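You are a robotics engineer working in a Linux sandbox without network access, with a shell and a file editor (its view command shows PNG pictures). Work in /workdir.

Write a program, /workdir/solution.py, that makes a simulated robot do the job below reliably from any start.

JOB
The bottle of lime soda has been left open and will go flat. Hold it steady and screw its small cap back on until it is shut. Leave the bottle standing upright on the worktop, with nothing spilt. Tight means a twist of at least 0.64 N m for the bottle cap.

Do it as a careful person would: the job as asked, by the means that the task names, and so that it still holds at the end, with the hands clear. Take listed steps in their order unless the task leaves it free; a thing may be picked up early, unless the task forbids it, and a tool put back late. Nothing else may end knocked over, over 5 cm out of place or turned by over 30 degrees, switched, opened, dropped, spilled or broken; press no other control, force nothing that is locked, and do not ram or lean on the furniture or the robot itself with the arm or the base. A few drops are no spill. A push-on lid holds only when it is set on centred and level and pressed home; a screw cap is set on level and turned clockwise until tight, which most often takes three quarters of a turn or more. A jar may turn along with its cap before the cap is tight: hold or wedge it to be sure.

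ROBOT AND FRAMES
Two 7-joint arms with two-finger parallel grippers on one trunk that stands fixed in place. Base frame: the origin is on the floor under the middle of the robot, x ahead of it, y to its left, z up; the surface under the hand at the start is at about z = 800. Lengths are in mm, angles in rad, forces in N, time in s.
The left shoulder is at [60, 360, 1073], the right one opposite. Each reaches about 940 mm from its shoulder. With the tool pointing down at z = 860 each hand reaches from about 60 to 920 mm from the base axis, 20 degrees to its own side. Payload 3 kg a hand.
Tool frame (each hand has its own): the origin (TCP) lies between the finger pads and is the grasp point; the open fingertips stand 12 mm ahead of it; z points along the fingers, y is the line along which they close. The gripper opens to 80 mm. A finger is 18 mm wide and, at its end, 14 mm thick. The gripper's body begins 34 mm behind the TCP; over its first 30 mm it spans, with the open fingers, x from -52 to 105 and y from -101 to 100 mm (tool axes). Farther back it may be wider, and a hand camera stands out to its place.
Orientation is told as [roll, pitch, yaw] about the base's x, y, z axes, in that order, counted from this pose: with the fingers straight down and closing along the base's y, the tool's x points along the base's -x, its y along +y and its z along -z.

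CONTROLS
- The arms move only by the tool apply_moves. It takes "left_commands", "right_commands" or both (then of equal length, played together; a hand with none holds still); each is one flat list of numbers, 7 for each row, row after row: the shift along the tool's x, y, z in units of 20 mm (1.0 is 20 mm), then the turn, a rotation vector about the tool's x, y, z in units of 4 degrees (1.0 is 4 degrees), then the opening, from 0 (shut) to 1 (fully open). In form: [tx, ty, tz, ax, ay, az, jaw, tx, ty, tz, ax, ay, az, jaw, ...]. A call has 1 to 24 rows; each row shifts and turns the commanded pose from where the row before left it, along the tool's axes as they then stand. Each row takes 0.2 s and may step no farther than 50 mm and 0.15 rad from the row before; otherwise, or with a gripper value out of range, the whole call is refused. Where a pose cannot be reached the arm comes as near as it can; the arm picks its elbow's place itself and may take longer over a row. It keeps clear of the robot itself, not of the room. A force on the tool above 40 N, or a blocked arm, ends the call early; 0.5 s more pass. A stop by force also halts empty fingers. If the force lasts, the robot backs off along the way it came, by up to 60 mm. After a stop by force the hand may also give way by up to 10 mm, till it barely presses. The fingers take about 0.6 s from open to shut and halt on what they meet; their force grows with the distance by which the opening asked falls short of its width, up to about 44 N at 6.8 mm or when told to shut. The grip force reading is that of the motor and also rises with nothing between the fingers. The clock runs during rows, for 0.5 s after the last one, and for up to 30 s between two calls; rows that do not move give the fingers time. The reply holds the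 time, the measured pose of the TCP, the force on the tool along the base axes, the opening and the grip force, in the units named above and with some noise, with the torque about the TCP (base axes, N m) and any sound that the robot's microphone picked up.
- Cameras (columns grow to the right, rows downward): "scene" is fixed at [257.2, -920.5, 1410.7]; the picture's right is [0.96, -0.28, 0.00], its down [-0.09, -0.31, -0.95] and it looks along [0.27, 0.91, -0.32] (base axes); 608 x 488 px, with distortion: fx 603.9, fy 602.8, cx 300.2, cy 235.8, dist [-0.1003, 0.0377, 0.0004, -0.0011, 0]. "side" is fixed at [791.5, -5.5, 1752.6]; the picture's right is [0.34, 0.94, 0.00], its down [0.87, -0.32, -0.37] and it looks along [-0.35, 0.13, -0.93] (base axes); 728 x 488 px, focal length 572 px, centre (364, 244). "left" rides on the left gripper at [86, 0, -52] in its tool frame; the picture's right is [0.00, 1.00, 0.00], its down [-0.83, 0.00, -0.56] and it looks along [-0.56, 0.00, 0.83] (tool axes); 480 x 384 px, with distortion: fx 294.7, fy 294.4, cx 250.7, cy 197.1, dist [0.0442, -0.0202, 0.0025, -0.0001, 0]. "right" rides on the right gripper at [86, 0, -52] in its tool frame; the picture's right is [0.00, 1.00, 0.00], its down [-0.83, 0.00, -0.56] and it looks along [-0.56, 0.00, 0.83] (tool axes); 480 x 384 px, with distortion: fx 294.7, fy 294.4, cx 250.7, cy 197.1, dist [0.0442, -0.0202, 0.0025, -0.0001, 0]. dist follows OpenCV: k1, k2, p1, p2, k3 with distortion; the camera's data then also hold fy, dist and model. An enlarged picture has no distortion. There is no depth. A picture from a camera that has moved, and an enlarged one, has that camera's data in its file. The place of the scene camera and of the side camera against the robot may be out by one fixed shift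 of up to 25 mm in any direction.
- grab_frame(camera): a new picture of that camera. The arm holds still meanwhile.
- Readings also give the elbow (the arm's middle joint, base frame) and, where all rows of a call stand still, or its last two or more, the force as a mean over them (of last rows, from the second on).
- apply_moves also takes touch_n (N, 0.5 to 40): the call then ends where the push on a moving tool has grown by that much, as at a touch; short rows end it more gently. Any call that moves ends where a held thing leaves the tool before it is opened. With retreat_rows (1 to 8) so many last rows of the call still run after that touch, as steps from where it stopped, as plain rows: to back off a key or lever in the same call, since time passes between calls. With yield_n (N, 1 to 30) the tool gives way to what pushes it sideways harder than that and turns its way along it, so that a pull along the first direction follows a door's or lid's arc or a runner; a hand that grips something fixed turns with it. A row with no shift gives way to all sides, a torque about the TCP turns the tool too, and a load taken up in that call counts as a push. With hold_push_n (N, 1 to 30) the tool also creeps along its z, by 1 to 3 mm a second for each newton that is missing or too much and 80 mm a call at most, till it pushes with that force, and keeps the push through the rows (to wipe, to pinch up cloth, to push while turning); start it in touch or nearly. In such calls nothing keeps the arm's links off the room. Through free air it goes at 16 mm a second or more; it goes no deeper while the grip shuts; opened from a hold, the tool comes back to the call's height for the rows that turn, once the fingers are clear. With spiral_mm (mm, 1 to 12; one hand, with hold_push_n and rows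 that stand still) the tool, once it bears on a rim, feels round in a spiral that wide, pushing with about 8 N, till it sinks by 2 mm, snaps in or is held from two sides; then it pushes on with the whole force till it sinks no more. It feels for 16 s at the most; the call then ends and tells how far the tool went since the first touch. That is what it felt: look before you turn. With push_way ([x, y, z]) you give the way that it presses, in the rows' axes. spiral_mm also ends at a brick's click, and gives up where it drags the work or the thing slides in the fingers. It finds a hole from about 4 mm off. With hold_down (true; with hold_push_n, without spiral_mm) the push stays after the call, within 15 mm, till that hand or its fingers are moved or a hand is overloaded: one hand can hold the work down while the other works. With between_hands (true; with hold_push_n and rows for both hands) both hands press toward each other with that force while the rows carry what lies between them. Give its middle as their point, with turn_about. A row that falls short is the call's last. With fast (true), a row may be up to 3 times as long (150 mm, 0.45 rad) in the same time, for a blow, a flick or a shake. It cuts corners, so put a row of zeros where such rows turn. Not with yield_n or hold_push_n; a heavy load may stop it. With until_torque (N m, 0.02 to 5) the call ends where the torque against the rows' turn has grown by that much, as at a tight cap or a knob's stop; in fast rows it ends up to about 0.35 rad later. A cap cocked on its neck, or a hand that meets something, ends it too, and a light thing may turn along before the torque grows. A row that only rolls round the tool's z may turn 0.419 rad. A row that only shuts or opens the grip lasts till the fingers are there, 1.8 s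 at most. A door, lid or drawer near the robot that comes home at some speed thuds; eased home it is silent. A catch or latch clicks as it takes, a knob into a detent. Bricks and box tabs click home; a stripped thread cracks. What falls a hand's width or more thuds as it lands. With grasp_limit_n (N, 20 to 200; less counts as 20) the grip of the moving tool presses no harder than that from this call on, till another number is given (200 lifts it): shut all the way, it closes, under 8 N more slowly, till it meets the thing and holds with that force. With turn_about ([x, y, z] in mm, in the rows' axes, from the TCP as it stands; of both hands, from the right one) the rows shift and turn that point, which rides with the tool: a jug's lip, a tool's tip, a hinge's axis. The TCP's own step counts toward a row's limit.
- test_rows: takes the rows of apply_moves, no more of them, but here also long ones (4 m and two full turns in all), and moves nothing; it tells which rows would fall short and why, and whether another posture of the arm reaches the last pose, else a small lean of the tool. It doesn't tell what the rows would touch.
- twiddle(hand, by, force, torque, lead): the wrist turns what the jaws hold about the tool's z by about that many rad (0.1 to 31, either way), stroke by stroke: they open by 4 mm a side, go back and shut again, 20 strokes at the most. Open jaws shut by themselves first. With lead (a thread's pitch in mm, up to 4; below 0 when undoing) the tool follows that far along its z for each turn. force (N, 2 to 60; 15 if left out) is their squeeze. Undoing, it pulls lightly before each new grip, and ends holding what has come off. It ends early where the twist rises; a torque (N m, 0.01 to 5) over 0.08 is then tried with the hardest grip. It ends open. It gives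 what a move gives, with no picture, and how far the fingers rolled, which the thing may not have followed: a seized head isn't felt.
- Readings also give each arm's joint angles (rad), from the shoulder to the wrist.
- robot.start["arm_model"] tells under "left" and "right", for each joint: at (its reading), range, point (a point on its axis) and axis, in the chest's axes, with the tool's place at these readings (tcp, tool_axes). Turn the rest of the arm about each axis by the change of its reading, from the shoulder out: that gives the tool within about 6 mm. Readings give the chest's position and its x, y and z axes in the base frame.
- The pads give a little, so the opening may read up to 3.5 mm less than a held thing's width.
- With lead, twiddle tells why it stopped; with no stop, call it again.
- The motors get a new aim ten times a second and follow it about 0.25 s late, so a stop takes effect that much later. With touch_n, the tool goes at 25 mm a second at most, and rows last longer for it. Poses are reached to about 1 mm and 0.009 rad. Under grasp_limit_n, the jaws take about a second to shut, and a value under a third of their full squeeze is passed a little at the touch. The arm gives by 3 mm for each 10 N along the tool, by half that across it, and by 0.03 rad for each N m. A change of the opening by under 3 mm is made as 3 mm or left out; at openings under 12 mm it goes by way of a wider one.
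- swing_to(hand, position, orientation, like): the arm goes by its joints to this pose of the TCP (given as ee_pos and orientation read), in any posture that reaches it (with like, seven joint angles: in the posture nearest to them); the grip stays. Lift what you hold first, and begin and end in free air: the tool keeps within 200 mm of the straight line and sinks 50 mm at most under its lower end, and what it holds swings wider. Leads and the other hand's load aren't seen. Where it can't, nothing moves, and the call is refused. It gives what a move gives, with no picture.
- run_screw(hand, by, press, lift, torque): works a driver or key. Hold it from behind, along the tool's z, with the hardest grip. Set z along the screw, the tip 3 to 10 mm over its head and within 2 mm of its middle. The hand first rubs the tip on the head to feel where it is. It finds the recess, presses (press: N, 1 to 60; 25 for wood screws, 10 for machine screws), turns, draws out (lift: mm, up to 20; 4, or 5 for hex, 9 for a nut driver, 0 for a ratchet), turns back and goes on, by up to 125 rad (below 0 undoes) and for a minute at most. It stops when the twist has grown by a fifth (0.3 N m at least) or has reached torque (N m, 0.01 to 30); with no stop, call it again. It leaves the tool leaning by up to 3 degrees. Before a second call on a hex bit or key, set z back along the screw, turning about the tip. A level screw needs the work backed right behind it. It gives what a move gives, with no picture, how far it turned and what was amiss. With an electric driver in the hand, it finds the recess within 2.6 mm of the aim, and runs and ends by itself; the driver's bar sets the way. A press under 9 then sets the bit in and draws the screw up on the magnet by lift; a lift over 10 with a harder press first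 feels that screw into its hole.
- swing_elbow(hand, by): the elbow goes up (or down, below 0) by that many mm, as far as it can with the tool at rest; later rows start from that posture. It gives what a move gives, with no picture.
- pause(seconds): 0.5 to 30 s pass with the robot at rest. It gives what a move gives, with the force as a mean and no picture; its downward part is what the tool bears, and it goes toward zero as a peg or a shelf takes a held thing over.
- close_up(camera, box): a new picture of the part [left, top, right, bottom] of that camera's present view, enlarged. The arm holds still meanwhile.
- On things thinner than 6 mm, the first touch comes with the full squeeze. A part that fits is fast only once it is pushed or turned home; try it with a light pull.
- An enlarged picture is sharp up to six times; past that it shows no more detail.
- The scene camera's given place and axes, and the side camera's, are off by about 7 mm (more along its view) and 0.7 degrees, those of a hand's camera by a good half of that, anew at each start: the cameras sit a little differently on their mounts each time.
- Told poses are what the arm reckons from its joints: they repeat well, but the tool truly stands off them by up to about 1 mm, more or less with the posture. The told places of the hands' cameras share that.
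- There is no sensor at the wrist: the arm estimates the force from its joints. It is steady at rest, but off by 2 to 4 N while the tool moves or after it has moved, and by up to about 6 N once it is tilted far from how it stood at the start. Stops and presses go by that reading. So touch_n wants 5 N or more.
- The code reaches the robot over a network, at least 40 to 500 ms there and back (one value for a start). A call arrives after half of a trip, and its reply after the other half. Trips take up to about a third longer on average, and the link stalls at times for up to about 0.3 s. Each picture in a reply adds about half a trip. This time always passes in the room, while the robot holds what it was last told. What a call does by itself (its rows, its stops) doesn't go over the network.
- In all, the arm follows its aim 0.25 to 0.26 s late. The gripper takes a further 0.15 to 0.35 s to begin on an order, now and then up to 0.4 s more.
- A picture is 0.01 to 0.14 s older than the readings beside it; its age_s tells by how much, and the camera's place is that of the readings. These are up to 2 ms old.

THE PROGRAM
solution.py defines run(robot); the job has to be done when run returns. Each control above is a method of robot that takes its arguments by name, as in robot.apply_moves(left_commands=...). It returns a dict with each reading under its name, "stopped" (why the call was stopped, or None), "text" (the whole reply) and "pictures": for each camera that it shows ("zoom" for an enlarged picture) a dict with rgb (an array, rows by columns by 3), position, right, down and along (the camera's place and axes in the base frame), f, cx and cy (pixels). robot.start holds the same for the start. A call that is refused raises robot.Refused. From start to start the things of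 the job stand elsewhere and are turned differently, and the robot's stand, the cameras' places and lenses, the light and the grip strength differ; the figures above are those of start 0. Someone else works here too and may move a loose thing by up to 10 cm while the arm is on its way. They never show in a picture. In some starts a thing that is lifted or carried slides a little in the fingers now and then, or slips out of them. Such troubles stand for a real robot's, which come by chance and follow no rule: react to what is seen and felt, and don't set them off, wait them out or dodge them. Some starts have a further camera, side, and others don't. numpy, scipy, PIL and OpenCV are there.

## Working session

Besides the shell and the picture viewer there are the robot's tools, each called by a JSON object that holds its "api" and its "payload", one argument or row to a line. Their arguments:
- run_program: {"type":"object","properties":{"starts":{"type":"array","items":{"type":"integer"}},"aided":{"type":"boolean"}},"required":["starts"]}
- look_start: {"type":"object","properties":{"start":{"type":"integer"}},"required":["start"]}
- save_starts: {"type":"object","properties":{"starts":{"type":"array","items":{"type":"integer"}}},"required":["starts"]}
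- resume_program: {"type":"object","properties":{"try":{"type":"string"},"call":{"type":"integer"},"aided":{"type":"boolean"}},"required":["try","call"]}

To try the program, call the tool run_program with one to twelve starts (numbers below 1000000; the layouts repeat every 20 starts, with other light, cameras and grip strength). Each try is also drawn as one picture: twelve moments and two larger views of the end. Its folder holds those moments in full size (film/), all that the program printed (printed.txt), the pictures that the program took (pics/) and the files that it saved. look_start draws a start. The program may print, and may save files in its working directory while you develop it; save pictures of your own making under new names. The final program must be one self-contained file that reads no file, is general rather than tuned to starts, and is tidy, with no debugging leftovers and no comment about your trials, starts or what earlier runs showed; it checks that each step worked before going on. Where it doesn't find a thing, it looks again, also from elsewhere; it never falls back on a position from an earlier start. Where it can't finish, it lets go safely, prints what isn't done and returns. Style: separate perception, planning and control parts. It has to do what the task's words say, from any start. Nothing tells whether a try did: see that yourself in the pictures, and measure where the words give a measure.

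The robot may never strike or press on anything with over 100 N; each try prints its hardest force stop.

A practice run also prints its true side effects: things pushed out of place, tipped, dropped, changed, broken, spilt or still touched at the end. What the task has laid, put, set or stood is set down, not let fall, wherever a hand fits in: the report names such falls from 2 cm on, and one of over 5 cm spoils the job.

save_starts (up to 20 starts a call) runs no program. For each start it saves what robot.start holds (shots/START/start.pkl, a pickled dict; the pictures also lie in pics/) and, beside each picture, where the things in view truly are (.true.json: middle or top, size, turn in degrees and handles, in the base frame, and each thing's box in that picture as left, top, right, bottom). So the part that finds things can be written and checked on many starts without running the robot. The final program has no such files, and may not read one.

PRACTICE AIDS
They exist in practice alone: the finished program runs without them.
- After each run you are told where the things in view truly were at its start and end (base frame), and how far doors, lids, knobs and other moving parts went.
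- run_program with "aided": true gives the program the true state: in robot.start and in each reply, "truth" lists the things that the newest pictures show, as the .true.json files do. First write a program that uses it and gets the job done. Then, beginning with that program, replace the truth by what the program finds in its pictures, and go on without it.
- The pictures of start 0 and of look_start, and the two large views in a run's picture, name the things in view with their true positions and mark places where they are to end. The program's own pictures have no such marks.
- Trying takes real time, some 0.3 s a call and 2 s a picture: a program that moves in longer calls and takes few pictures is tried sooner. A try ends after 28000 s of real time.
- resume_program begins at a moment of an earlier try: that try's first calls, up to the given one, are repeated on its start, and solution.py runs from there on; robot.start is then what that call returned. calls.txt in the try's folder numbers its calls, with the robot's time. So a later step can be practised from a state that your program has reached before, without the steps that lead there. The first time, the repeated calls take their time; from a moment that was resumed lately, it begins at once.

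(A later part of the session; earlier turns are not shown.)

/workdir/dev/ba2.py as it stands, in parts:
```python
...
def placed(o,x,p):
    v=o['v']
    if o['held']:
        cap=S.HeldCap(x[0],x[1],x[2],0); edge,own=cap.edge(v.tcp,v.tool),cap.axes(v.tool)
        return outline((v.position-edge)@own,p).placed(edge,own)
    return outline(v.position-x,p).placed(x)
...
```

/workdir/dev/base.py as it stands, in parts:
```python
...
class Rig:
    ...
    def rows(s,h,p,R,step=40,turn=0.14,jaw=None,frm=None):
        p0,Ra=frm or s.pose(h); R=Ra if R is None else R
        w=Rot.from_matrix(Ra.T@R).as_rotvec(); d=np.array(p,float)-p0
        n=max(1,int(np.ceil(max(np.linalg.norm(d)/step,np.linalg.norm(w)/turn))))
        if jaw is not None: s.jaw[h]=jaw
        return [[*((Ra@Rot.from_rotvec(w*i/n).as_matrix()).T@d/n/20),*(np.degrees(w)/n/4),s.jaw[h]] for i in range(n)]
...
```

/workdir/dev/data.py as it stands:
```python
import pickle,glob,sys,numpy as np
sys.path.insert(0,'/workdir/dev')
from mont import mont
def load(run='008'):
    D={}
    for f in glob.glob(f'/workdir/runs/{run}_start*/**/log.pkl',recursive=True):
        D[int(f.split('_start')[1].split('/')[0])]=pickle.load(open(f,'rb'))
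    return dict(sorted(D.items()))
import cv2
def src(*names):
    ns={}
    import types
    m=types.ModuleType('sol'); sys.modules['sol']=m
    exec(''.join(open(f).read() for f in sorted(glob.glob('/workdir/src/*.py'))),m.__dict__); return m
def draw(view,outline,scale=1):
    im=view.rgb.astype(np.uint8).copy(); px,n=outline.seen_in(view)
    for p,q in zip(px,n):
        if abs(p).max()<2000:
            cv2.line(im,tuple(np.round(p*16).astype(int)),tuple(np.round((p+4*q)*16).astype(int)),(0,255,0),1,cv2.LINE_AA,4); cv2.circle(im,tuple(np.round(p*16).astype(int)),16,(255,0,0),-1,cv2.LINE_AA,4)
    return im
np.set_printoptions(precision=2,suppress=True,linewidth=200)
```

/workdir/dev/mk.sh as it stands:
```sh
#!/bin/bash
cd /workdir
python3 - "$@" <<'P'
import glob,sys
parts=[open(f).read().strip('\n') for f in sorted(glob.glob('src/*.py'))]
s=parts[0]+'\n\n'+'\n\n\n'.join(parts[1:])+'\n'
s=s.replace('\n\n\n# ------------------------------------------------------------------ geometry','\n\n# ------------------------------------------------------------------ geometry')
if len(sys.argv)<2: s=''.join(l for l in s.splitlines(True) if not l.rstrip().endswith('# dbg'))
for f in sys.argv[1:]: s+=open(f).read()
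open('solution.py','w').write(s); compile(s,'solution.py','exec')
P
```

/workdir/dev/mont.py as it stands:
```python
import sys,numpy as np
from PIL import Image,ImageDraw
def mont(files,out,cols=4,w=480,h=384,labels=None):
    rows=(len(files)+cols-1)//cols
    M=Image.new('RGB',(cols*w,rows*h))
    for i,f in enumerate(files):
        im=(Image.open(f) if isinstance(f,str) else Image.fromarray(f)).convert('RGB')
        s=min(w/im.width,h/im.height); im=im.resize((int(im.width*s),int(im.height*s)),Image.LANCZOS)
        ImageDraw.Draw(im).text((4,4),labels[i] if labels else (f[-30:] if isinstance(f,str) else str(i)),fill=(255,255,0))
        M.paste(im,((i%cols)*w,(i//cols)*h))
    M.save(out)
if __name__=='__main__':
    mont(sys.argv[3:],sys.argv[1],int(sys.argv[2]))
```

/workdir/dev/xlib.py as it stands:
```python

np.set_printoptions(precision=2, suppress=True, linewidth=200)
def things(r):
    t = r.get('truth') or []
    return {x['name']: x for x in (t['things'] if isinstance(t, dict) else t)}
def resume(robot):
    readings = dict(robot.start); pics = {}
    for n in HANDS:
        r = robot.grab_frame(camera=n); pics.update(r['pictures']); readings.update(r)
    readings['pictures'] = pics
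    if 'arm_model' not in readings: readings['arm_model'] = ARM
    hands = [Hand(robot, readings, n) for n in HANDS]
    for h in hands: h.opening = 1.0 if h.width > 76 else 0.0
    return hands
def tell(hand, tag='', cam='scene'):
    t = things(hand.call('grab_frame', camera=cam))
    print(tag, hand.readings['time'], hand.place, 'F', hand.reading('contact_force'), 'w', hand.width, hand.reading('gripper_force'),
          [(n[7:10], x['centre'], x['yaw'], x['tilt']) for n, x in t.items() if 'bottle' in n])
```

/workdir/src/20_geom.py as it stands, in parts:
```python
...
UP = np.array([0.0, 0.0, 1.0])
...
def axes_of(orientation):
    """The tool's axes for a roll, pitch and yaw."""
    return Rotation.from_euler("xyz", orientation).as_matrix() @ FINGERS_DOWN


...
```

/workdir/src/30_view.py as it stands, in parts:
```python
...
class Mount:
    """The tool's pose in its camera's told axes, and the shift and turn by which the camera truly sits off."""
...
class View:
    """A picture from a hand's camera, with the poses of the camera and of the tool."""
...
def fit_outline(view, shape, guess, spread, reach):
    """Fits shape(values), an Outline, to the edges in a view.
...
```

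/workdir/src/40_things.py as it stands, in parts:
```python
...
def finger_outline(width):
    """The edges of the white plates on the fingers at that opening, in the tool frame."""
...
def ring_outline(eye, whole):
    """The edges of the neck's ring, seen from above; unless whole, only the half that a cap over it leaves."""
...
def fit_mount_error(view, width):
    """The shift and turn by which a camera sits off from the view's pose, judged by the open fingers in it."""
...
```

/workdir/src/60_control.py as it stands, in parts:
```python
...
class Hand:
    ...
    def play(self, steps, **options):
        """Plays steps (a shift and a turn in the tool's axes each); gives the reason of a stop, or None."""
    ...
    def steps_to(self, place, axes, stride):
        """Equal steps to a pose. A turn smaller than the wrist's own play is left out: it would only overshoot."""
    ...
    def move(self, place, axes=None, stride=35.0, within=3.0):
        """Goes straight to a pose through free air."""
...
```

View /workdir/dev/v.png

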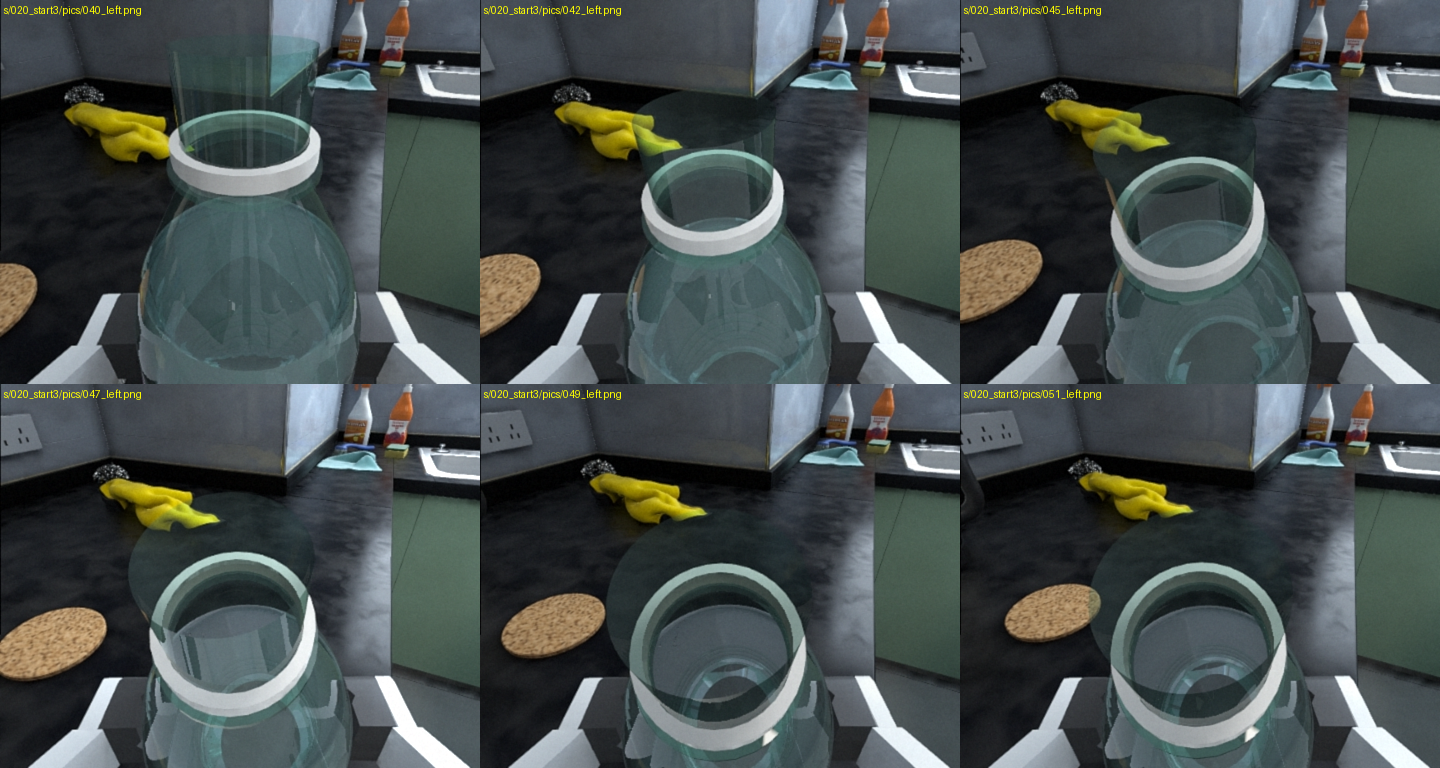

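```bash
cd /workdir; python3 dev/calls.py 019_start3 24 42 | cut -c1-260; cat runs/020_start3/pics/040_left.json; cat runs/020_start3/calls.txt | tail -22 | cut -c1-200
```

```text
24 close_up part_view<close_up<measure_bottle [('bottle o', [611.0, -67.0, 907.0], -18.0, 0), ('bottle c', [730.0, -80.0, 808.0], 0.0, 0)]
      fit fit_upright measure_bottle [612.26 -64.31 800.74] 0.97
25 21.8 l move<grip_bottle<carry_bottle 2 {} [571.6, 35.9, 938.6] [-3.009, 1.569, -1.056] F [-1.3, -0.5, -1.0] T [0.63, -0.34, 0.15] w 80.0 0.1   
26 close_up part_view<close_up<measure_bottle [('bottle o', [611.0, -67.0, 907.0], -18.0, 0), ('bottle c', [730.0, -80.0, 808.0], 0.0, 0)]
      fit fit_upright measure_bottle [612.39 -64.93 800.78] 0.94
27 23.2 l move<grip_bottle<carry_bottle 2 {} [591.0, -11.4, 937.7] [-2.901, 1.567, -0.95] F [-1.2, -0.3, 0.1] T [0.48, -0.31, 0.05] w 80.0 0.0   
28 close_up part_view<close_up<measure_bottle [('bottle o', [611.0, -67.0, 907.0], -18.0, 0), ('bottle c', [730.0, -80.0, 808.0], 0.0, 0)]
      fit fit_upright measure_bottle [612.17 -65.16 800.63] 0.95
29 25.3 l move<grip_bottle<carry_bottle 5 {} [611.3, -62.1, 937.3] [-2.913, 1.571, -0.96] F [-1.2, -0.9, 0.4] T [0.64, -0.41, -0.06] w 80.0 0.1   
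30 27.1 l grip<grip_bottle<carry_bottle 1 {'grasp_limit_n': 26.0} [611.2, -63.0, 937.9] [1.997, 1.569, -2.333] F [-2.4, -0.9, 1.5] T [0.66, -0.3, -0.11] w 58.0 21.0   
31 27.9 l grip<grip_bottle<carry_bottle 1 {} [610.8, -62.8, 937.8] [2.677, 1.571, -1.653] F [-1.9, -0.8, 0.1] T [0.57, -0.32, -0.08] w 57.6 21.8   
32 29.1 l move<carry_bottle<make_room 3 {} [611.3, -62.8, 947.4] [2.388, 1.571, -1.944] F [-1.0, -0.7, -5.0] T [0.87, -0.19, -0.17] w 57.6 22.2   
33 30.8 l move<carry_bottle<make_room 2 {} [618.1, -42.1, 948.9] [1.799, 1.567, -2.532] F [-1.7, -2.0, 2.7] T [0.67, -0.12, -0.05] w 57.6 21.9   
34 33.2 l move<carry_bottle<make_room 9 {} [627.8, 63.5, 945.0] [1.494, 1.567, -2.832] F [-0.6, -1.4, -2.2] T [0.51, -0.18, 0.08] w 56.8 22.8   
35 34.4 l feel<lower_onto<leave_bottle 4 {'touch_n': 6.0} [627.6, 63.3, 945.1] [0.832, 1.567, 2.789] F [-1.7, -0.5, -0.6] T [0.58, -0.06, 0.0] w 56.8 22.7  stopped in row 3 (left hand): the force on the tool changed by as much as was asked; the commanded pose 
36 35.6 l grip<leave_bottle<carry_bottle 1 {'grasp_limit_n': 200.0} [627.6, 63.5, 945.1] [0.902, 1.567, 2.859] F [-0.9, -0.1, -0.5] T [0.6, -0.15, 0.05] w 80.0 0.0   
37 36.4 l grip<leave_bottle<carry_bottle 1 {} [627.6, 63.5, 945.1] [0.92, 1.567, 2.878] F [-0.9, 0.0, -0.5] T [0.58, -0.16, 0.06] w 80.0 0.0   
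38 38.0 l move<leave_bottle<carry_bottle 5 {} [595.4, 145.0, 944.6] [0.646, 1.567, 2.604] F [-0.5, 1.9, -0.9] T [0.59, -0.15, -0.01] w 80.0 0.0   
39 39.8 l move<draw_back<rise 5 {} [594.7, 144.1, 1064.8] [0.705, 1.565, 2.662] F [-0.6, -0.8, -0.5] T [0.56, -0.2, -0.03] w 80.0 0.1   
40 41.4 l move<rise<leave_bottle 5 {} [593.9, 143.9, 1220.1] [0.115, 1.569, 2.072] F [-1.2, -0.2, -0.7] T [0.55, -0.35, -0.11] w 80.0 0.0   
41 42.7 l swing<grip_bottle<cap_bottle 0 {} [567.2, 211.8, 1220.3] [-1.611, 1.571, 0.349] F [-0.9, -0.4, -0.2] T [0.56, -0.23, -0.09] w 80.0 0.1   
42 45.5 l move<grip_bottle<cap_bottle 10 {} [566.7, 211.1, 887.4] [-2.461, 1.571, -0.506] F [-1.2, 0.0, 0.4] T [0.65, -0.4, 0.0] w 80.0 0.0   
{"position": [592.0, -12.6, 1033.3], "right": [-0.9283, -0.3719, 0.0005], "down": [-0.2097, 0.5221, -0.8267], "along": [0.3073, -0.7676, -0.5626], "f": 294.7, "cx": 250.7, "cy": 197.1, "fy": 294.4, "dist": [0.0442, -0.0202, 0.0025, -0.0001, 0], "model": "radial", "age_s": 0.031}25 21.8 s apply_moves
26 21.9 s close_up
27 23.2 s apply_moves
28 23.4 s close_up
29 25.3 s apply_moves
30 27.1 s apply_moves
31 27.9 s apply_moves
32 29.1 s apply_moves
33 29.2 s grab_frame
34 29.4 s grab_frame
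35 29.6 s grab_frame
36 31.3 s apply_moves
37 31.5 s grab_frame
38 32.7 s apply_moves
39 32.9 s grab_frame
40 34.7 s apply_moves
41 34.8 s grab_frame
42 36.1 s apply_moves
43 36.2 s grab_frame
44 37.4 s apply_moves
45 37.5 s grab_frame
46 37.7 s grab_frame
```

```bash
cd /workdir; cat > dev/t15.py <<'E'
from data import *
import json
from PIL import Image
S=src()
L=pickle.load(open('/workdir/runs/019_start3/log.pkl','rb'))
st=L['start']
m=S.Mount(st['pictures']['left'],np.array(st['left_ee_pos']),S.axes_of(st['left_orientation']))
v=S.View(st['pictures']['left'],m); f=S.fit_mount_error(v,80.0); m.error=f.values; print(f)
def pic(n):
    j=json.load(open(f'/workdir/runs/020_start3/pics/{n:03d}_left.json')); j['rgb']=np.array(Image.open(f'/workdir/runs/020_start3/pics/{n:03d}_left.png').convert('RGB')); return j
def fit_held_bottle(view, guess):
    def shape(values):
        own=view.tool @ S.Rotation.from_rotvec([0,values[3],values[4]]).as_matrix() @ np.array([[0,0,1.],[0,-1,0],[1,0,0]])
        foot=view.tcp+view.tool@values[:3]-S.RING_TOP*own[:,2]
        return S.ring_outline((view.position-foot)@own,True).placed(foot,own)
    return S.fit_outline(view,shape,guess,[5,5,5,0.1,0.1],12.0),shape
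g=np.array([S.RING_TOP-138,0,3,0,0.]); ims=[]
for n in (40,42,45,47,49,51):
    v=S.View(pic(n),m); f,shape=fit_held_bottle(v,g); print(n,f.values[:3],np.degrees(f.values[3:]),f.support); g=f.values
    ims.append(draw(v,shape(g)))
mont(ims,'/workdir/dev/v.png',3)
E
python3 dev/t15.py
```

```text
Fit(values=array([-0.23,  0.89,  6.48, -0.  , -0.  , -0.  ]), support=0.89)
40 [58.6  -0.02  9.8 ] [1.98 0.02] 0.9342105263157895
42 [47.99 -2.78  7.32] [ 6.79 -2.97] 0.868421052631579
45 [41.12 -3.59  3.37] [-1.88 -6.27] 0.6710526315789473
47 [34.12 -2.3  -0.64] [-4.31 -6.39] 0.868421052631579
49 [34.96 -0.87 -7.29] [-9.01 -2.54] 0.4605263157894737
51 [39.05 -0.72 -8.08] [-2.04 -3.36] 0.6842105263157895
```

View /workdir/dev/v.png

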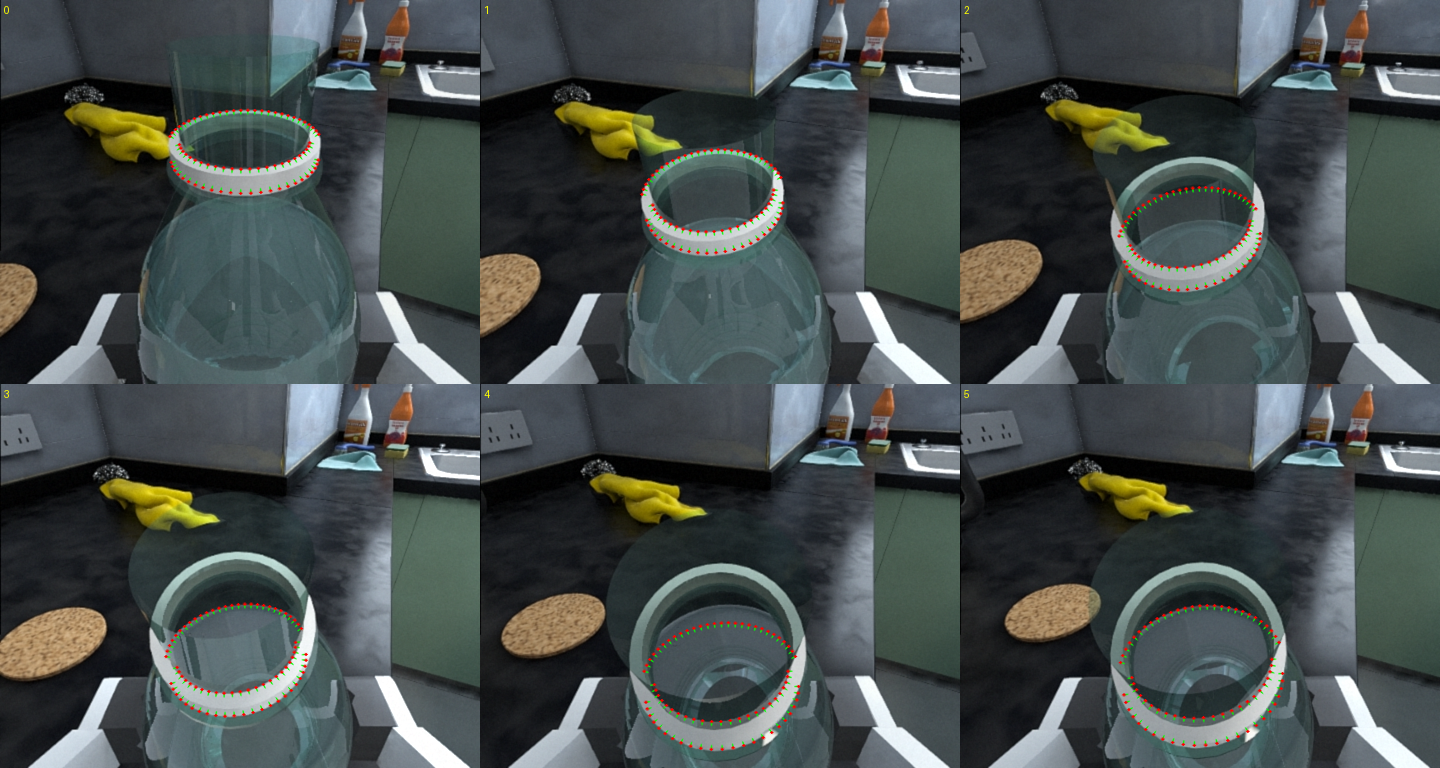

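```bash
cd /workdir; cat > dev/x3.py <<'E'
def run(robot):
    left, right = resume(robot)
    tell(left, 'start', 'left')
    left.move(left.place + 35 * UP, stride=6.0); tell(left, 'up', 'left')
    for i in range(6):
        left.play(left.steps_to(left.place + [2.5, 22, 0], left.axes, 12.0)); tell(left, 'b', 'left')
    for i in range(6):
        left.play(left.steps_to(left.place - [2.5, 22, 0], left.axes, 12.0)); tell(left, 'b', 'left')
    tell(left, 'scene')
E
dev/mk.sh dev/xlib.py dev/x3.py
```

```text
(no output)
```

{"api": "resume_program", "payload": {
  "try": "019_start3",
  "call": 31,
  "aided": true
}}

```text
start 3: the program ran to its end; ended at 46 s after 30 calls; force stops 0; side effects: soda bottle is still touched; picture: runs/021_start3/film.png
truly, at the start (base frame, mm): bottle of lime soda middle [611.0, -67.0, 907.0], turned -18.0 degrees
truly, at the end (base frame, mm): bottle of lime soda middle [612.0, -66.0, 920.0], turned -22.0 degrees; bottle cap middle [730.0, -80.0, 808.0], turned 0.0 degrees; coaster middle [880.0, -80.0, 803.0], turned 10.0 degrees; top drawer middle [745.0, -280.0, 636.0], slid to 0.0 (shut 0.0, open 360.0)
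truly, parts that move: top drawer slides from 0 (shut) to 360 (open) mm: 0 at the start, 0 to 0 on the way, 0 at the end; kettle switch turns from 0 (shut) to 14 (open) degrees: 0 at the start, 0 to 0 on the way, 0 at the end
start 27.9 [610.7 -62.8 938.2] F [-1.9 -0.8  0.1] w 57.6 23.0 [('of ', [612.0, -67.0, 907.0], -19.0, 0), ('cap', [730.0, -80.0, 808.0], 0.0, 0)]
up 30.8 [610.9 -62.4 972.4] F [-0.3 -0.8 -5.4] w 56.8 22.2 [('of ', [612.0, -65.0, 920.0], -22.0, 0), ('cap', [730.0, -80.0, 808.0], 0.0, 0)]
b 31.9 [613.5 -40.6 972.2] F [-0.9 -0.9 -5. ] w 56.8 22.3 [('of ', [615.0, -43.0, 920.0], -22.0, 0), ('cap', [730.0, -80.0, 808.0], 0.0, 0)]
b 33.1 [616.4 -18.8 973. ] F [-0.6 -1.1 -5.6] w 56.8 22.3 [('of ', [618.0, -22.0, 921.0], -22.0, 0), ('cap', [730.0, -80.0, 808.0], 0.0, 0)]
b 34.4 [618.7   2.9 972.7] F [-1.3 -0.8 -5.9] w 56.8 22.1 [('of ', [620.0, 0.0, 920.0], -22.0, 0), ('cap', [730.0, -80.0, 808.0], 0.0, 0)]
b 35.6 [621.1  25.4 972.7] F [-1.7 -1.1 -5.7] w 56.8 22.5 [('of ', [623.0, 22.0, 920.0], -22.0, 0), ('cap', [730.0, -80.0, 808.0], 0.0, 0)]
b 36.9 [623.6  46.8 973. ] F [-0.9 -0.7 -5. ] w 56.8 22.6 [('of ', [625.0, 44.0, 921.0], -22.0, 0), ('cap', [730.0, -80.0, 808.0], 0.0, 0)]
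b 38.0 [626.7  69.  972.8] F [-0.5  0.3 -5.3] w 56.8 22.3 [('of ', [628.0, 66.0, 920.0], -22.0, 0), ('cap', [730.0, -80.0, 808.0], 0.0, 0)]
b 39.2 [624.3  47.5 972.5] F [-1.  -0.1 -5.5] w 56.8 22.2 [('of ', [626.0, 44.0, 920.0], -22.0, 0), ('cap', [730.0, -80.0, 808.0], 0.0, 0)]
b 40.4 [621.4  24.8 972.5] F [-0.8  0.2 -4.7] w 56.8 22.2 [('of ', [623.0, 22.0, 920.0], -22.0, 0), ('cap', [730.0, -80.0, 808.0], 0.0, 0)]
b 41.6 [618.9   3.5 972.8] F [-1.5  0.4 -5.3] w 56.8 22.6 [('of ', [620.0, 0.0, 921.0], -22.0, 0), ('cap', [730.0, -80.0, 808.0], 0.0, 0)]
b 42.8 [616.4 -18.9 972.3] F [-1.5  0.1 -5. ] w 56.8 21.7 [('of ', [618.0, -22.0, 920.0], -22.0, 0), ('cap', [730.0, -80.0, 808.0], 0.0, 0)]
b 44.0 [613.4 -40.7 972.4] F [-0.7 -0.1 -4.6] w 56.8 22.1 [('of ', [615.0, -44.0, 920.0], -22.0, 0), ('cap', [730.0, -80.0, 808.0], 0.0, 0)]
b 45.1 [610.7 -62.4 972.3] F [-1.5 -0.3 -4.8] w 56.8 22.2 [('of ', [612.0, -66.0, 920.0], -22.0, 0), ('cap', [730.0, -80.0, 808.0], 0.0, 0)]
scene 45.1 [610.7 -62.4 972.3] F [-1.5 -0.3 -4.8] w 56.8 22.2 [('of ', [612.0, -66.0, 920.0], -22.0, 0), ('cap', [730.0, -80.0, 808.0], 0.0, 0)]
```

```bash
cd /workdir; python3 dev/calls.py 019_start3 1 8 | cut -c1-200; ls runs/021_start3/pics | head -8; cat >> dev/t15.py <<'E'
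print(m.tcp, m.tool)
v=S.View(pic(40),m); print(v.tcp, v.position, (v.position-v.tcp)@v.tool, v.tool)
for k in ('position','right','down','along'): print(st['pictures']['left'][k])
print(st['left_ee_pos'],st['left_orientation'])
E
python3 dev/t15.py
```

```text
1 1.9 l swing<wait_at<survey 0 {} [559.6, 229.3, 1219.9] [0.0, 0.0, 0.0] F [-1.0, -0.1, 0.4] T [0.2, -0.08, 0.15] w 80.0 0.0   
2 3.4 r swing<wait_at<survey 0 {} [559.6, -229.8, 1220.1] [0.0, -0.002, 0.0] F [1.7, -1.4, -2.0] T [0.08, 0.0, 0.06] w 80.0 0.0   
3 grab_frame whole_view<survey<<module> [('bottle o', [611.0, -67.0, 907.0], -18.0, 0)]
      fit fit_mount_error whole_view [-0.16  0.96  6.45 -0.    0.   -0.  ] 0.89
4 grab_frame whole_view<survey<<module> [('bottle o', [611.0, -67.0, 907.0], -18.0, 0)]
      fit fit_mount_error whole_view [-2.15 -0.38 -0.33  0.   -0.   -0.  ] 0.95
5 close_up part_view<survey<<module> [('bottle o', [611.0, -67.0, 907.0], -18.0, 0)]
6 close_up part_view<survey<<module> [('bottle o', [611.0, -67.0, 907.0], -18.0, 0)]
7 close_up part_view<survey<<module> [('bottle o', [611.0, -67.0, 907.0], -18.0, 0)]
8 close_up part_view<survey<<module> [('bottle o', [611.0, -67.0, 907.0], -18.0, 0)]
037_left.json
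037_left.png
038_right.json
038_right.png
039_left.json
039_left.png
041_left.json
041_left.png
Fit(values=array([-0.23,  0.89,  6.48, -0.  , -0.  , -0.  ]), support=0.89)
40 [58.6  -0.02  9.8 ] [1.98 0.02] 0.9342105263157895
42 [47.99 -2.78  7.32] [ 6.79 -2.97] 0.868421052631579
45 [41.12 -3.59  3.37] [-1.88 -6.27] 0.6710526315789473
47 [34.12 -2.3  -0.64] [-4.31 -6.39] 0.868421052631579
49 [34.96 -0.87 -7.29] [-9.01 -2.54] 0.4605263157894737
51 [39.05 -0.72 -8.08] [-2.04 -3.36] 0.6842105263157895
[-1.41 42.26 91.35] [[-0.    1.   -0.  ]
 [-0.83 -0.   -0.56]
 [-0.56  0.    0.83]]
[612.51 -60.13 946.97] [ 594.02  -17.03 1028.91] [ 81.92   1.17 -46.94] [[ 0.   -0.93  0.37]
 [-0.   -0.37 -0.93]
 [ 1.    0.   -0.  ]]
[ 416.7  118.1 1297.6]
[0. 1. 0.]
[ 0.83 -0.    0.56]
[ 0.56  0.   -0.83]
[503.0, 116.7, 1245.8] [0.0, 0.0, 0.0]
```

```bash
cd /workdir; cat > dev/t16.py <<'E'
from data import *
S=src()
for run in ('019_start3','019_start9'):
    L=pickle.load(open(f'/workdir/runs/{run}/log.pkl','rb')); st=dict(L['start']); n=0
    p=st['pictures']['left']; print({k:v for k,v in p.items() if k!='rgb'})
    print('start',(np.array(p['position'])-st['left_ee_pos'])@S.axes_of(st['left_orientation']))
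    k=0
    for e in L['log']:
        if e['kind']!='call': continue
        n+=1; st.update(e['reply'])
        if e['kw'].get('camera')=='left':
            p=list(e['reply']['pictures'].values())[0]; k+=1
            if k%2: print(n,e['name'],st['left_ee_pos'],(np.array(p['position'])-st['left_ee_pos'])@S.axes_of(st['left_orientation']),p['f'],p.get('age_s'))
E
python3 dev/t16.py; cat runs/021_start3/pics/039_left.json;  cat runs/021_start3/pics/041_left.json; ls runs/019_start3/pics | head -3; cat runs/019_start3/pics/*_left.json | head -c 600
```

```text
{'position': array([ 416.7,  118.1, 1297.6]), 'right': array([0., 1., 0.]), 'down': array([ 0.83, -0.  ,  0.56]), 'along': array([ 0.56,  0.  , -0.83]), 'f': 294.7, 'cx': 250.7, 'cy': 197.1, 'fy': 294.4, 'dist': array([ 0.04, -0.02,  0.  , -0.  ,  0.  ]), 'model': 'radial', 'age_s': 0.034}
start [ 86.3   1.4 -51.8]
3 grab_frame [560.0, 229.1, 1220.2] [ 86.5   1.4 -51.8] 294.7 0.038
6 close_up [560.0, 229.1, 1220.2] [ 86.5   1.3 -51.8] 549.3 0.021
8 close_up [560.0, 229.1, 1220.2] [ 86.5   1.3 -51.8] 552.7 0.027
16 close_up [560.0, 229.1, 1220.2] [ 86.5   1.3 -51.8] 1782.1 0.049
18 close_up [560.0, 229.1, 1220.2] [ 86.5   1.3 -51.8] 1780.7 0.04
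26 close_up [571.6, 35.9, 938.6] [ 86.29  -0.41 -52.82] 622.6 0.042
43 close_up [566.7, 211.1, 887.4] [ 86.49  -0.35 -53.47] 760.5 0.038
50 close_up [560.1, 229.7, 1219.9] [ 86.4    1.23 -52.1 ] 549.0 0.025
52 close_up [560.1, 229.7, 1219.9] [ 86.4    1.23 -52.2 ] 552.6 0.024
60 grab_frame [470.0, 330.2, 1219.9] [ 87.22   0.84 -51.87] 294.7 0.032
63 close_up [470.0, 330.2, 1219.9] [ 87.22   0.84 -51.87] 549.3 0.046
65 close_up [470.0, 330.2, 1219.9] [ 87.22   0.84 -51.87] 552.7 0.038
74 close_up [600.2, 199.8, 1220.2] [ 85.46   1.59 -51.53] 549.0 0.039
76 close_up [600.2, 199.8, 1220.2] [ 85.46   1.59 -51.53] 552.6 0.021
84 grab_frame [400.3, 200.0, 1220.1] [ 86.3    1.49 -51.73] 294.7 0.039
87 close_up [400.3, 200.0, 1220.1] [ 86.4    1.49 -51.83] 549.3 0.05
89 close_up [400.3, 200.0, 1220.1] [ 86.4    1.49 -51.83] 552.7 0.032
98 close_up [679.8, 259.8, 1219.7] [ 87.21   1.32 -52.13] 549.0 0.035
100 close_up [679.8, 259.8, 1219.7] [ 87.31   1.29 -52.23] 552.6 0.038
108 grab_frame [559.2, 229.7, 1219.6] [ 86.2    1.45 -52.32] 294.7 0.032
111 close_up [559.2, 229.7, 1219.6] [ 85.5    1.85 -52.03] 549.3 0.023
113 close_up [559.2, 229.7, 1219.6] [ 85.5    1.85 -52.03] 552.7 0.048
122 close_up [469.6, 329.7, 1220.2] [ 87.01   1.35 -52.04] 549.0 0.036
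124 close_up [469.6, 329.7, 1220.2] [ 87.01   1.35 -52.04] 552.6 0.052
132 grab_frame [600.3, 199.9, 1219.7] [ 85.71   1.22 -51.96] 294.7 0.028
135 close_up [600.3, 199.9, 1219.7] [ 85.68   1.08 -51.86] 549.3 0.044
137 close_up [600.3, 199.9, 1219.7] [ 85.74   1.   -51.86] 552.7 0.047
146 close_up [400.0, 200.2, 1220.1] [ 86.1    0.62 -51.6 ] 549.0 0.042
148 close_up [400.0, 200.2, 1220.1] [ 86.1    0.62 -51.6 ] 552.6 0.048
156 grab_frame [679.9, 260.2, 1219.8] [ 86.92   1.47 -51.8 ] 294.7 0.023
159 close_up [679.9, 260.2, 1219.8] [ 87.14   1.19 -52.  ] 549.3 0.033
161 close_up [679.9, 260.2, 1219.8] [ 87.14   1.19 -52.  ] 552.7 0.022
170 close_up [559.9, 230.0, 1220.0] [ 86.5    1.5  -51.67] 549.0 0.039
172 close_up [559.9, 230.0, 1220.0] [ 86.4    1.5  -51.67] 552.6 0.041
180 grab_frame [469.9, 330.3, 1219.5] [ 86.92  -0.03 -52.74] 294.7 0.032
183 close_up [469.9, 330.3, 1219.5] [ 86.87   0.61 -52.34] 549.3 0.039
185 close_up [469.9, 330.3, 1219.5] [ 86.87   0.61 -52.34] 552.7 0.041
194 close_up [599.9, 200.1, 1220.4] [ 85.43   1.18 -51.66] 549.0 0.025
196 close_up [599.9, 200.1, 1220.4] [ 85.37   1.27 -51.66] 552.6 0.04
204 grab_frame [399.3, 199.8, 1220.1] [ 86.39   1.13 -52.75] 294.7 0.051
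207 close_up [399.3, 199.8, 1220.1] [ 85.99   1.13 -52.04] 549.3 0.025
209 close_up [399.3, 199.8, 1220.1] [ 85.99   1.13 -52.04] 552.7 0.041
218 close_up [680.0, 260.1, 1219.9] [ 86.74   0.81 -51.77] 549.0 0.021
220 close_up [680.0, 260.1, 1219.9] [ 86.86   0.87 -51.77] 552.6 0.037
{'position': array([ 421.8,  258.2, 1243.8]), 'right': array([0., 1., 0.]), 'down': array([ 0.83, -0.  ,  0.56]), 'along': array([ 0.56, -0.  , -0.83]), 'f': 294.7, 'cx': 250.7, 'cy': 197.1, 'fy': 294.4, 'dist': array([ 0.04, -0.02,  0.  , -0.  ,  0.  ]), 'model': 'radial', 'age_s': 0.034}
start [ 85.1   0.  -51.9]
4 grab_frame [560.2, 230.2, 1220.2] [ 85.35   0.   -51.81] 294.7 0.038
7 close_up [560.2, 230.2, 1220.2] [ 85.55   0.1  -52.01] 549.3 0.049
9 close_up [560.2, 230.2, 1220.2] [ 85.55   0.1  -52.01] 552.7 0.025
18 close_up [470.1, 329.7, 1219.9] [ 85.56   0.44 -51.76] 549.0 0.044
20 close_up [470.1, 329.7, 1219.9] [ 85.56   0.44 -51.76] 552.6 0.039
26 close_up [470.1, 329.7, 1219.9] [ 85.56   0.44 -51.76] 1264.6 0.03
34 close_up [453.1, 261.9, 888.0] [ 85.79  -0.9  -51.31] 783.9 0.053
38 close_up [534.7, 197.1, 888.4] [ 86.1   -0.38 -51.11] 434.6 0.039
66 close_up [560.1, 230.2, 1219.8] [ 85.5   -0.13 -51.93] 549.0 0.039
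68 close_up [560.1, 230.2, 1219.8] [ 85.5   -0.13 -51.93] 552.6 0.025
76 grab_frame [469.9, 330.1, 1219.7] [ 85.52   0.58 -52.2 ] 294.7 0.047
79 close_up [469.9, 330.1, 1219.7] [ 85.52   0.58 -52.2 ] 549.3 0.021
81 close_up [469.9, 330.1, 1219.7] [ 85.52   0.58 -52.2 ] 552.7 0.05
88 close_up [469.9, 330.1, 1219.7] [ 85.52   0.58 -52.2 ] 1775.2 0.053
95 close_up [453.1, 270.2, 887.6] [ 86.49  -1.15 -51.05] 783.2 0.031
99 close_up [532.6, 197.4, 888.1] [ 86.61  -0.6  -50.84] 437.5 0.024
{"position": [591.2, -12.9, 1024.3], "right": [-0.9283, -0.3718, 0.0005], "down": [-0.2093, 0.5214, -0.8273], "along": [0.3073, -0.7681, -0.5618], "f": 294.7, "cx": 250.7, "cy": 197.1, "fy": 294.4, "dist": [0.0442, -0.0202, 0.0025, -0.0001, 0], "model": "radial", "age_s": 0.048}{"position": [591.7, -12.5, 1058.6], "right": [-0.9279, -0.3728, 0.0028], "down": [-0.2122, 0.5219, -0.8262], "along": [0.3066, -0.7672, -0.5634], "f": 294.7, "cx": 250.7, "cy": 197.1, "fy": 294.4, "dist": [0.0442, -0.0202, 0.0025, -0.0001, 0], "model": "radial", "age_s": 0.031}000_left.json
000_left.png
000_right.json
{"position": [416.7, 118.1, 1297.6], "right": [0.0007, 1.0, 0.0013], "down": [0.8271, -0.0013, 0.5621], "along": [0.5621, 0.0007, -0.8271], "f": 294.7, "cx": 250.7, "cy": 197.1, "fy": 294.4, "dist": [0.0442, -0.0202, 0.0025, -0.0001, 0], "model": "radial", "age_s": 0.034}{"position": [473.5, 230.5, 1272.0], "right": [0.0005, 1.0, 0.0017], "down": [0.8269, -0.0015, 0.5624], "along": [0.5624, 0.0011, -0.8269], "f": 294.7, "cx": 250.7, "cy": 197.1, "fy": 294.4, "dist": [0.0442, -0.0202, 0.0025, -0.0001, 0], "model": "radial", "age_s": 0.038}{"position": [473.7, 231.1, 1272.0], "right": [0.0017, 1
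```

```bash
cd /workdir; cat > dev/t16.py <<'E'
from data import *
S=src()
for d in sorted(glob.glob('/workdir/runs/01[89]_start*')+glob.glob('/workdir/runs/008_start*')):
    L=pickle.load(open(f'{d}/log.pkl','rb')); st=dict(L['start']); n=0
    out=[d[-12:]]
    for h in S.HANDS:
        p=st['pictures'][h]; out.append((np.array(p['position'])-st[h+'_ee_pos'])@S.axes_of(st[h+'_orientation'])-[86,0,-52])
    for e in L['log']:
        if e['kind']=='call': st.update(e['reply']); kw=e['kw']
        elif 'fit_held_cap' in e['who'][:1]:
            out.append(e['tcp']-st[kw['camera']+'_ee_pos'])
    print(*out)
E
python3 dev/t16.py; cat dev/t13.py
```

```text
from show import *
S=src(); rows=[]
for d in sorted(sum([glob.glob('/workdir/runs/'+a) for a in sys.argv[1:]],[])):
    for f in fits(d):
        if 'fit_held_cap' in f['who']:
            v=view_of(S,f)
            def shape(values):
                cap=S.HeldCap(*values); edge,own=cap.edge(v.tcp,v.tool),cap.axes(v.tool)
                return S.cap_outline((v.position-edge)@own).placed(edge,own)
            a=S.fit_outline(v,shape,[0,0,14.4,0],[3,1,0.02,0.001],5.); b=S.fit_outline(v,shape,[0,0,14.4,0],[3,1,2,0.1],5.)
        if 'fit_neck' in f['who']:
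            f['values']=S.fit_neck(view_of(S,f),f['values']).values; T=f['T']; true=np.subtract(T['bottle cap']['centre'],T['bottle of lime soda']['centre'])
            e=[((S.HeldCap(*g.values).edge(v.tcp,v.tool)-f['values']-true)@v.tool)[:2] for g in(a,b)]
            rows.append([int(d.split('start')[1]),*e[0],a.support,*e[1],b.support,b.values[2],b.values[3]*57.3])
R=np.array(rows)
for s in np.unique(R[:,0]): print(R[R[:,0]==s].mean(0))
print(R.mean(0),R.std(0))Traceback (most recent call last):
  File "/workdir/dev/t16.py", line 9, in <module>
    if e['kind']=='call': st.update(e['reply']); kw=e['kw']
       ~^^^^^^^^
KeyError: 'kind'
```

```bash
cd /workdir; sed -i "s/+glob.glob('\/workdir\/runs\/008_start\*')//" dev/t16.py; python3 dev/t16.py
```

```text
s/018_start0 [-0.6 -0.8  0.1] [0.4 0.2 1.4] [ 0.06 -0.17  0.24] [ 0.07 -0.27 -0.05]
s/018_start1 [1.6 0.4 0.1] [0.3  0.17 1.3 ] [-0.09 -0.26 -0.27] [ 0.01  0.17 -0.01] [-0.02 -0.12 -0.15]
/018_start15 [ 1.5  -0.9   0.22] [ 0.1  -0.17  1.4 ] [-0.76  0.24  0.14] [-0.58  0.04  0.23]
s/018_start2 [ 1.1  -1.06  0.2 ] [ 0.2 -0.1  1.1] [-0.04 -0.23  0.05] [-0.54 -0.07 -0.36]
s/018_start4 [-0.9   0.26 -0.1 ] [ 0.3 -0.1  1.2] [-0.39  0.62  0.13] [ 0.02  0.27 -0.2 ]
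s/018_start8 [ 0.8 -0.9  0.2] [0.3 0.1 1.3] [-0.01 -0.22 -0.05] [-0.2  -0.31  0.18]
/019_start10 [-0.4  1.   0.1] [ 0.3 -0.2  1.2]
/019_start11 [ 1.6 -0.2  0. ] [ 0.3 -0.1  1.6] [-0.32  0.54 -0.1 ] [-0.55  0.54  0.79]
/019_start12 [-0.4  1.3  0.4] [0.4  0.07 1.5 ] [-0.14 -0.11  0.07] [0.21 0.27 0.1 ]
s/019_start3 [0.3 1.4 0.2] [0.7 0.1 1.2]
s/019_start5 [-1.   1.   0.3] [0.4 0.1 1.7] [0.17 0.   0.58] [-0.05 -0.09  0.37]
s/019_start6 [2.1 0.3 0.6] [ 0.3 -0.1  1.3] [0.1  0.81 0.24] [-0.31  0.07  0.2 ]
s/019_start7 [0.5  1.4  0.07] [ 0.7 -0.1  1.5] [ 0.07  0.02 -0.28] [ 0.05  0.49 -0.01]
s/019_start9 [-0.9  0.   0.1] [0.4  0.03 1.3 ] [-0.15 -0.11 -0.16] [0.05 0.28 0.33]
```

```bash
cd /workdir; cat >> dev/t15.py <<'E'
m.error=np.zeros(6)
v=S.View(pic(40),m); print(S.fit_mount_error(v,57.6))
ims=[draw(v,S.finger_outline(57.6).placed(v.tcp,v.tool))]
v=S.View(st['pictures']['left'],m); ims.append(draw(v,S.finger_outline(80).placed(v.tcp,v.tool)))
m.error=np.array([-0.23,  0.89,  6.48,0,0,0])
v=S.View(pic(40),m);ims.append(draw(v,S.finger_outline(57.6).placed(v.tcp,v.tool)))
v=S.View(st['pictures']['left'],m); ims.append(draw(v,S.finger_outline(80).placed(v.tcp,v.tool)))
mont(ims,'/workdir/dev/v.png',2,720,576)
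E
python3 dev/t15.py | tail -1
```

```text
Fit(values=array([-0.57,  0.75,  6.81,  0.  , -0.  , -0.  ]), support=1.0)
```

```bash
cd /workdir; cat runs/019_start9/printed.txt; cat > dev/t17.py <<'E'
from data import *
S=src()
for d in sorted(sum([glob.glob('/workdir/runs/'+a) for a in sys.argv[1:]],[])):
    L=pickle.load(open(f'{d}/log.pkl','rb')); st=dict(L['start']); n=0; rows=[]; lim=None
    for e in L['log']:
        if e['kind']!='call': continue
        n+=1; st.update(e['reply'])
        if 'grip_bottle' in e['who'] and e['kw'].get('grasp_limit_n'): lim=e['kw']['grasp_limit_n']; w0=st['left_grip_width']
        if 'tighten' in e['who']:
            ax=S.axes_of(st['right_orientation'])
            rows.append([n,-np.dot(st['right_ft_torque'],ax[:,2]),st['left_grip_width'],st['left_gripper_force'],st['right_grip_width'],st['left_ft_torque'][2]])
    R=np.array(rows)
    if len(R):
        print(d[-11:],'limit',lim,'w0',w0,'calls',R[0,0],R[-1,0],'end w',st['left_grip_width'])
        print('  T',*('%3d'%(100*t) for t in R[:,1])); print('  w',*('%3d'%round(10*(t-50)) for t in R[:,2])); print('  F',*('%3d'%t for t in R[:,3]))
E
python3 dev/t17.py '019_*' '018_*' 017_start1 017_start15
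```

```text
neck 0.95 1.00 0.37
plan [574.92 153.83] [727.92 -78.35 800.  ] 49 None
Setback: the right hand was stopped in row 10 (right hand): the held thing left the tool; the commanded pose is now the measured one.
neck 0.88 0.99 0.72
plan [574.43 161.79] [727.65 -78.81 800.  ] 53 None
seat [  0.28  -0.48 206.24] [-0.86  0.03 14.76 -0.  ]
stroke 4.16 0 0.14 1018.0; stroke 4.18 0 -0.03 1015.9; stroke 0.61 1 -0.06 1015.6; twists 32 44 41 45 57 39 33 48 72 33 56 90 99 91 idle 0.16
capped [572.13 161.72 201.49] 1.0
twist 0.94 62.4
/017_start1 limit 40.0 w0 55.4 calls 106.0 135.0 end w 76.7
  T   4  30  30  30  34  34  49  60  60  66  72  72  38  47  47  46  29  29  55  70  70  72  80  80  71  72  72  74  62  62
  w  54  54  54  54  54  54  54  54  54  54  54  54  47  47  47  47  76  76  83  87  87  90  90  90  94  94  94  98  98  98
  F  31  31  31  31  31  31  30  30  30  31  31  31  35  35  35  33  45  45  41  42  42  43  43  43  44  45  45  45  46  46
017_start15 limit 40.0 w0 57.5 calls 95.0 124.0 end w 77.5
  T   3  32  32  55  54  54  40  36  36 -10  21  21  54  99  99 107 117 117 112 106 106  93  88  88  78  80  80  66  71  71
  w  75  75  75  75  75  75  68  68  68 132 135 135 135 135 135 135 135 135 137 137 137 137 139 139 139 142 142 144 144 144
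  F  32  33  33  33  32  32  33  33  33  36  37  37  37  37  37  38  37  37  38  39  39  40  40  40  40  41  41  37  38  38
/018_start0 limit 24.0 w0 59.1 calls 98.0 121.0 end w 79.9
  T  20  38  38  60  69  69  71  92  92  90  79  79  75  82  82  91  75  75  81  83  83  89 103 103
  w  81  81  81  81  81  81  81  81  81  81  81  81  81  81  81  81  81  81  81  81  81  81  81  81
  F  21  21  21  22  21  21  21  21  21  22  21  21  21  21  21  21  21  21  21  21  21  21  21  21
/018_start1 limit 24.0 w0 59.4 calls 86.0 157.0 end w 79.6
  T   7   9   9  11   5   5   7   4   4  -6  -5  -5   0   0   0  -4  -2  -2  -4  -5  -5   4   9   9  26  31  31  38  37  37  40  47  47  48  38  38  31  48  48  22  31  31  22  20  20  29  63  63
  w  87  87  87  87  87  87  87  87  87  87  87  87  87  87  87  87  87  87  87  87  87  87  87  87  87  83  83  83  83  83  83  83  83  87  83  83  83  80  80  80  80  80  72  72  72  69  69  69
  F  21  21  21  21  20  20  20  21  21  21  21  21  21  21  21  21  21  21  21  21  21  21  20  20  21  21  21  21  20  20  20  21  21  21  20  20  22  21  21  20  20  20  21  20  20  21  21  21
018_start15 limit 24.0 w0 59.1 calls 87.0 110.0 end w 79.8
  T  37  60  60  76  77  77  75  86  86  82  88  88  87  92  92  97  98  98 105  92  92  90  88  88
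  w  75  75  75  75  75  75  75  75  75  75  75  75  75  77  77  77  77  77  77  77  77  77  77  77
  F  19  20  20  19  19  19  19  19  19  20  20  20  20  21  21  22  21  21  21  21  21  21  21  21
/018_start2 limit 24.0 w0 57.3 calls 82.0 105.0 end w 80.0
  T  15  43  43  42  53  53  67  79  79  81  76  76  84  80  80  94 107 107 105 111 111 114 121 121
  w  73  73  73  73  73  73  73  73  73  73  73  73  73  73  73  73  73  73  73  73  73  73  73  73
  F  21  21  21  20  20  20  20  20  20  20  21  21  20  21  21  21  21  21  21  20  20  20  20  20
/018_start4 limit 24.0 w0 59.2 calls 87.0 110.0 end w 79.6
  T  18  51  51  52  59  59  39  48  48  54  54  54  61  78  78  80  86  86  94  95  95  97 104 104
  w  87  87  87  87  87  87  80  80  80  78  76  76  76  76  76  76  76  76  76  76  76  76  76  76
  F  22  23  23  22  22  22  23  23  23  22  20  20  21  21  21  20  20  20  20  20  20  21  21  21
/018_start8 limit 24.0 w0 59.1 calls 71.0 154.0 end w 79.9
  T   7   4   4   3  22  22   8   4   4   7   6   6   4 -14 -14  -9  -9  -9   2   1   1   8  12  12  20  17  17  30  25  25  51  53  53  64  73  73  62  82  82  89  99  99  98 100 100 102 100 100
  w  87  88  88  88  88  88  88  88  88  88  88  88  87  87  87  87  87  87  87  87  87  87  87  87  87  87  87  87  87  87  87  87  87  88  87  87  87  88  88  88  88  88  88  88  88  89  89  89
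  F  21  21  21  20  22  22  21  22  22  21  21  21  21  21  21  21  20  20  21  21  21  21  21  21  20  20  20  20  21  21  21  21  21  21  21  21  21  21  21  21  21  21  21  21  21  22  21  21
019_start11 limit 26.0 w0 56.4 calls 110.0 115.0 end w 79.9
  T   8  53  60  73  82  90
  w  59  60  60  60  60  60
  F  25  25  25  25  25  25
019_start12 limit 26.0 w0 57.7 calls 114.0 122.0 end w 79.7
  T   0  37  60  67  81  85  92  91  96
  w  67  67  67  67  67  67  67  67  67
  F  22  22  23  23  22  22  23  23  23
/019_start5 limit 26.0 w0 58.9 calls 66.0 116.0 end w 80.0
  T  12   4   3   9   8  11   3   3   0  28  38  34  47  64  68  67  72  84  67  74  77  70  79  90 103
  w  85  85  85  85  85  85  85  85  81  81  77  69  69  69  69  69  69  69  69  69  69  69  69  69  69
  F  23  23  23  23  23  24  24  23  22  22  22  23  22  22  22  22  23  22  22  23  22  22  22  22  22
/019_start6 limit 26.0 w0 58.5 calls 83.0 133.0 end w 79.6
  T  -5   4   9  19   2   5  16   2   6  24  35  51  62  69  64  75  75  65  62  59  77  94  97 105
  w  80  80  80  80  80  80  80  80  78  78  68  66  66  66  66  66  66  66  66  66  66  66  66  66
  F  24  24  23  24  24  23  23  24  22  23  23  23  22  22  22  23  23  22  22  22  22  22  22  22
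/019_start7 limit 26.0 w0 57.1 calls 113.0 120.0 end w 80.1
  T   5  46  71  78  87  90  94  95
  w  63  63  63  63  63  63  63  63
  F  23  23  24  23  23  24  23  23
/019_start9 limit 26.0 w0 58.0 calls 162.0 175.0 end w 77.1
  T  47  60  57  61  73  55  49  63  88  48  72 106 115 106
  w  80  80  80  80  80  80  80  77  77  75 103 109 110 112
  F  23  24  24  24  24  24  23  23  23  22  29  28  29  29
```

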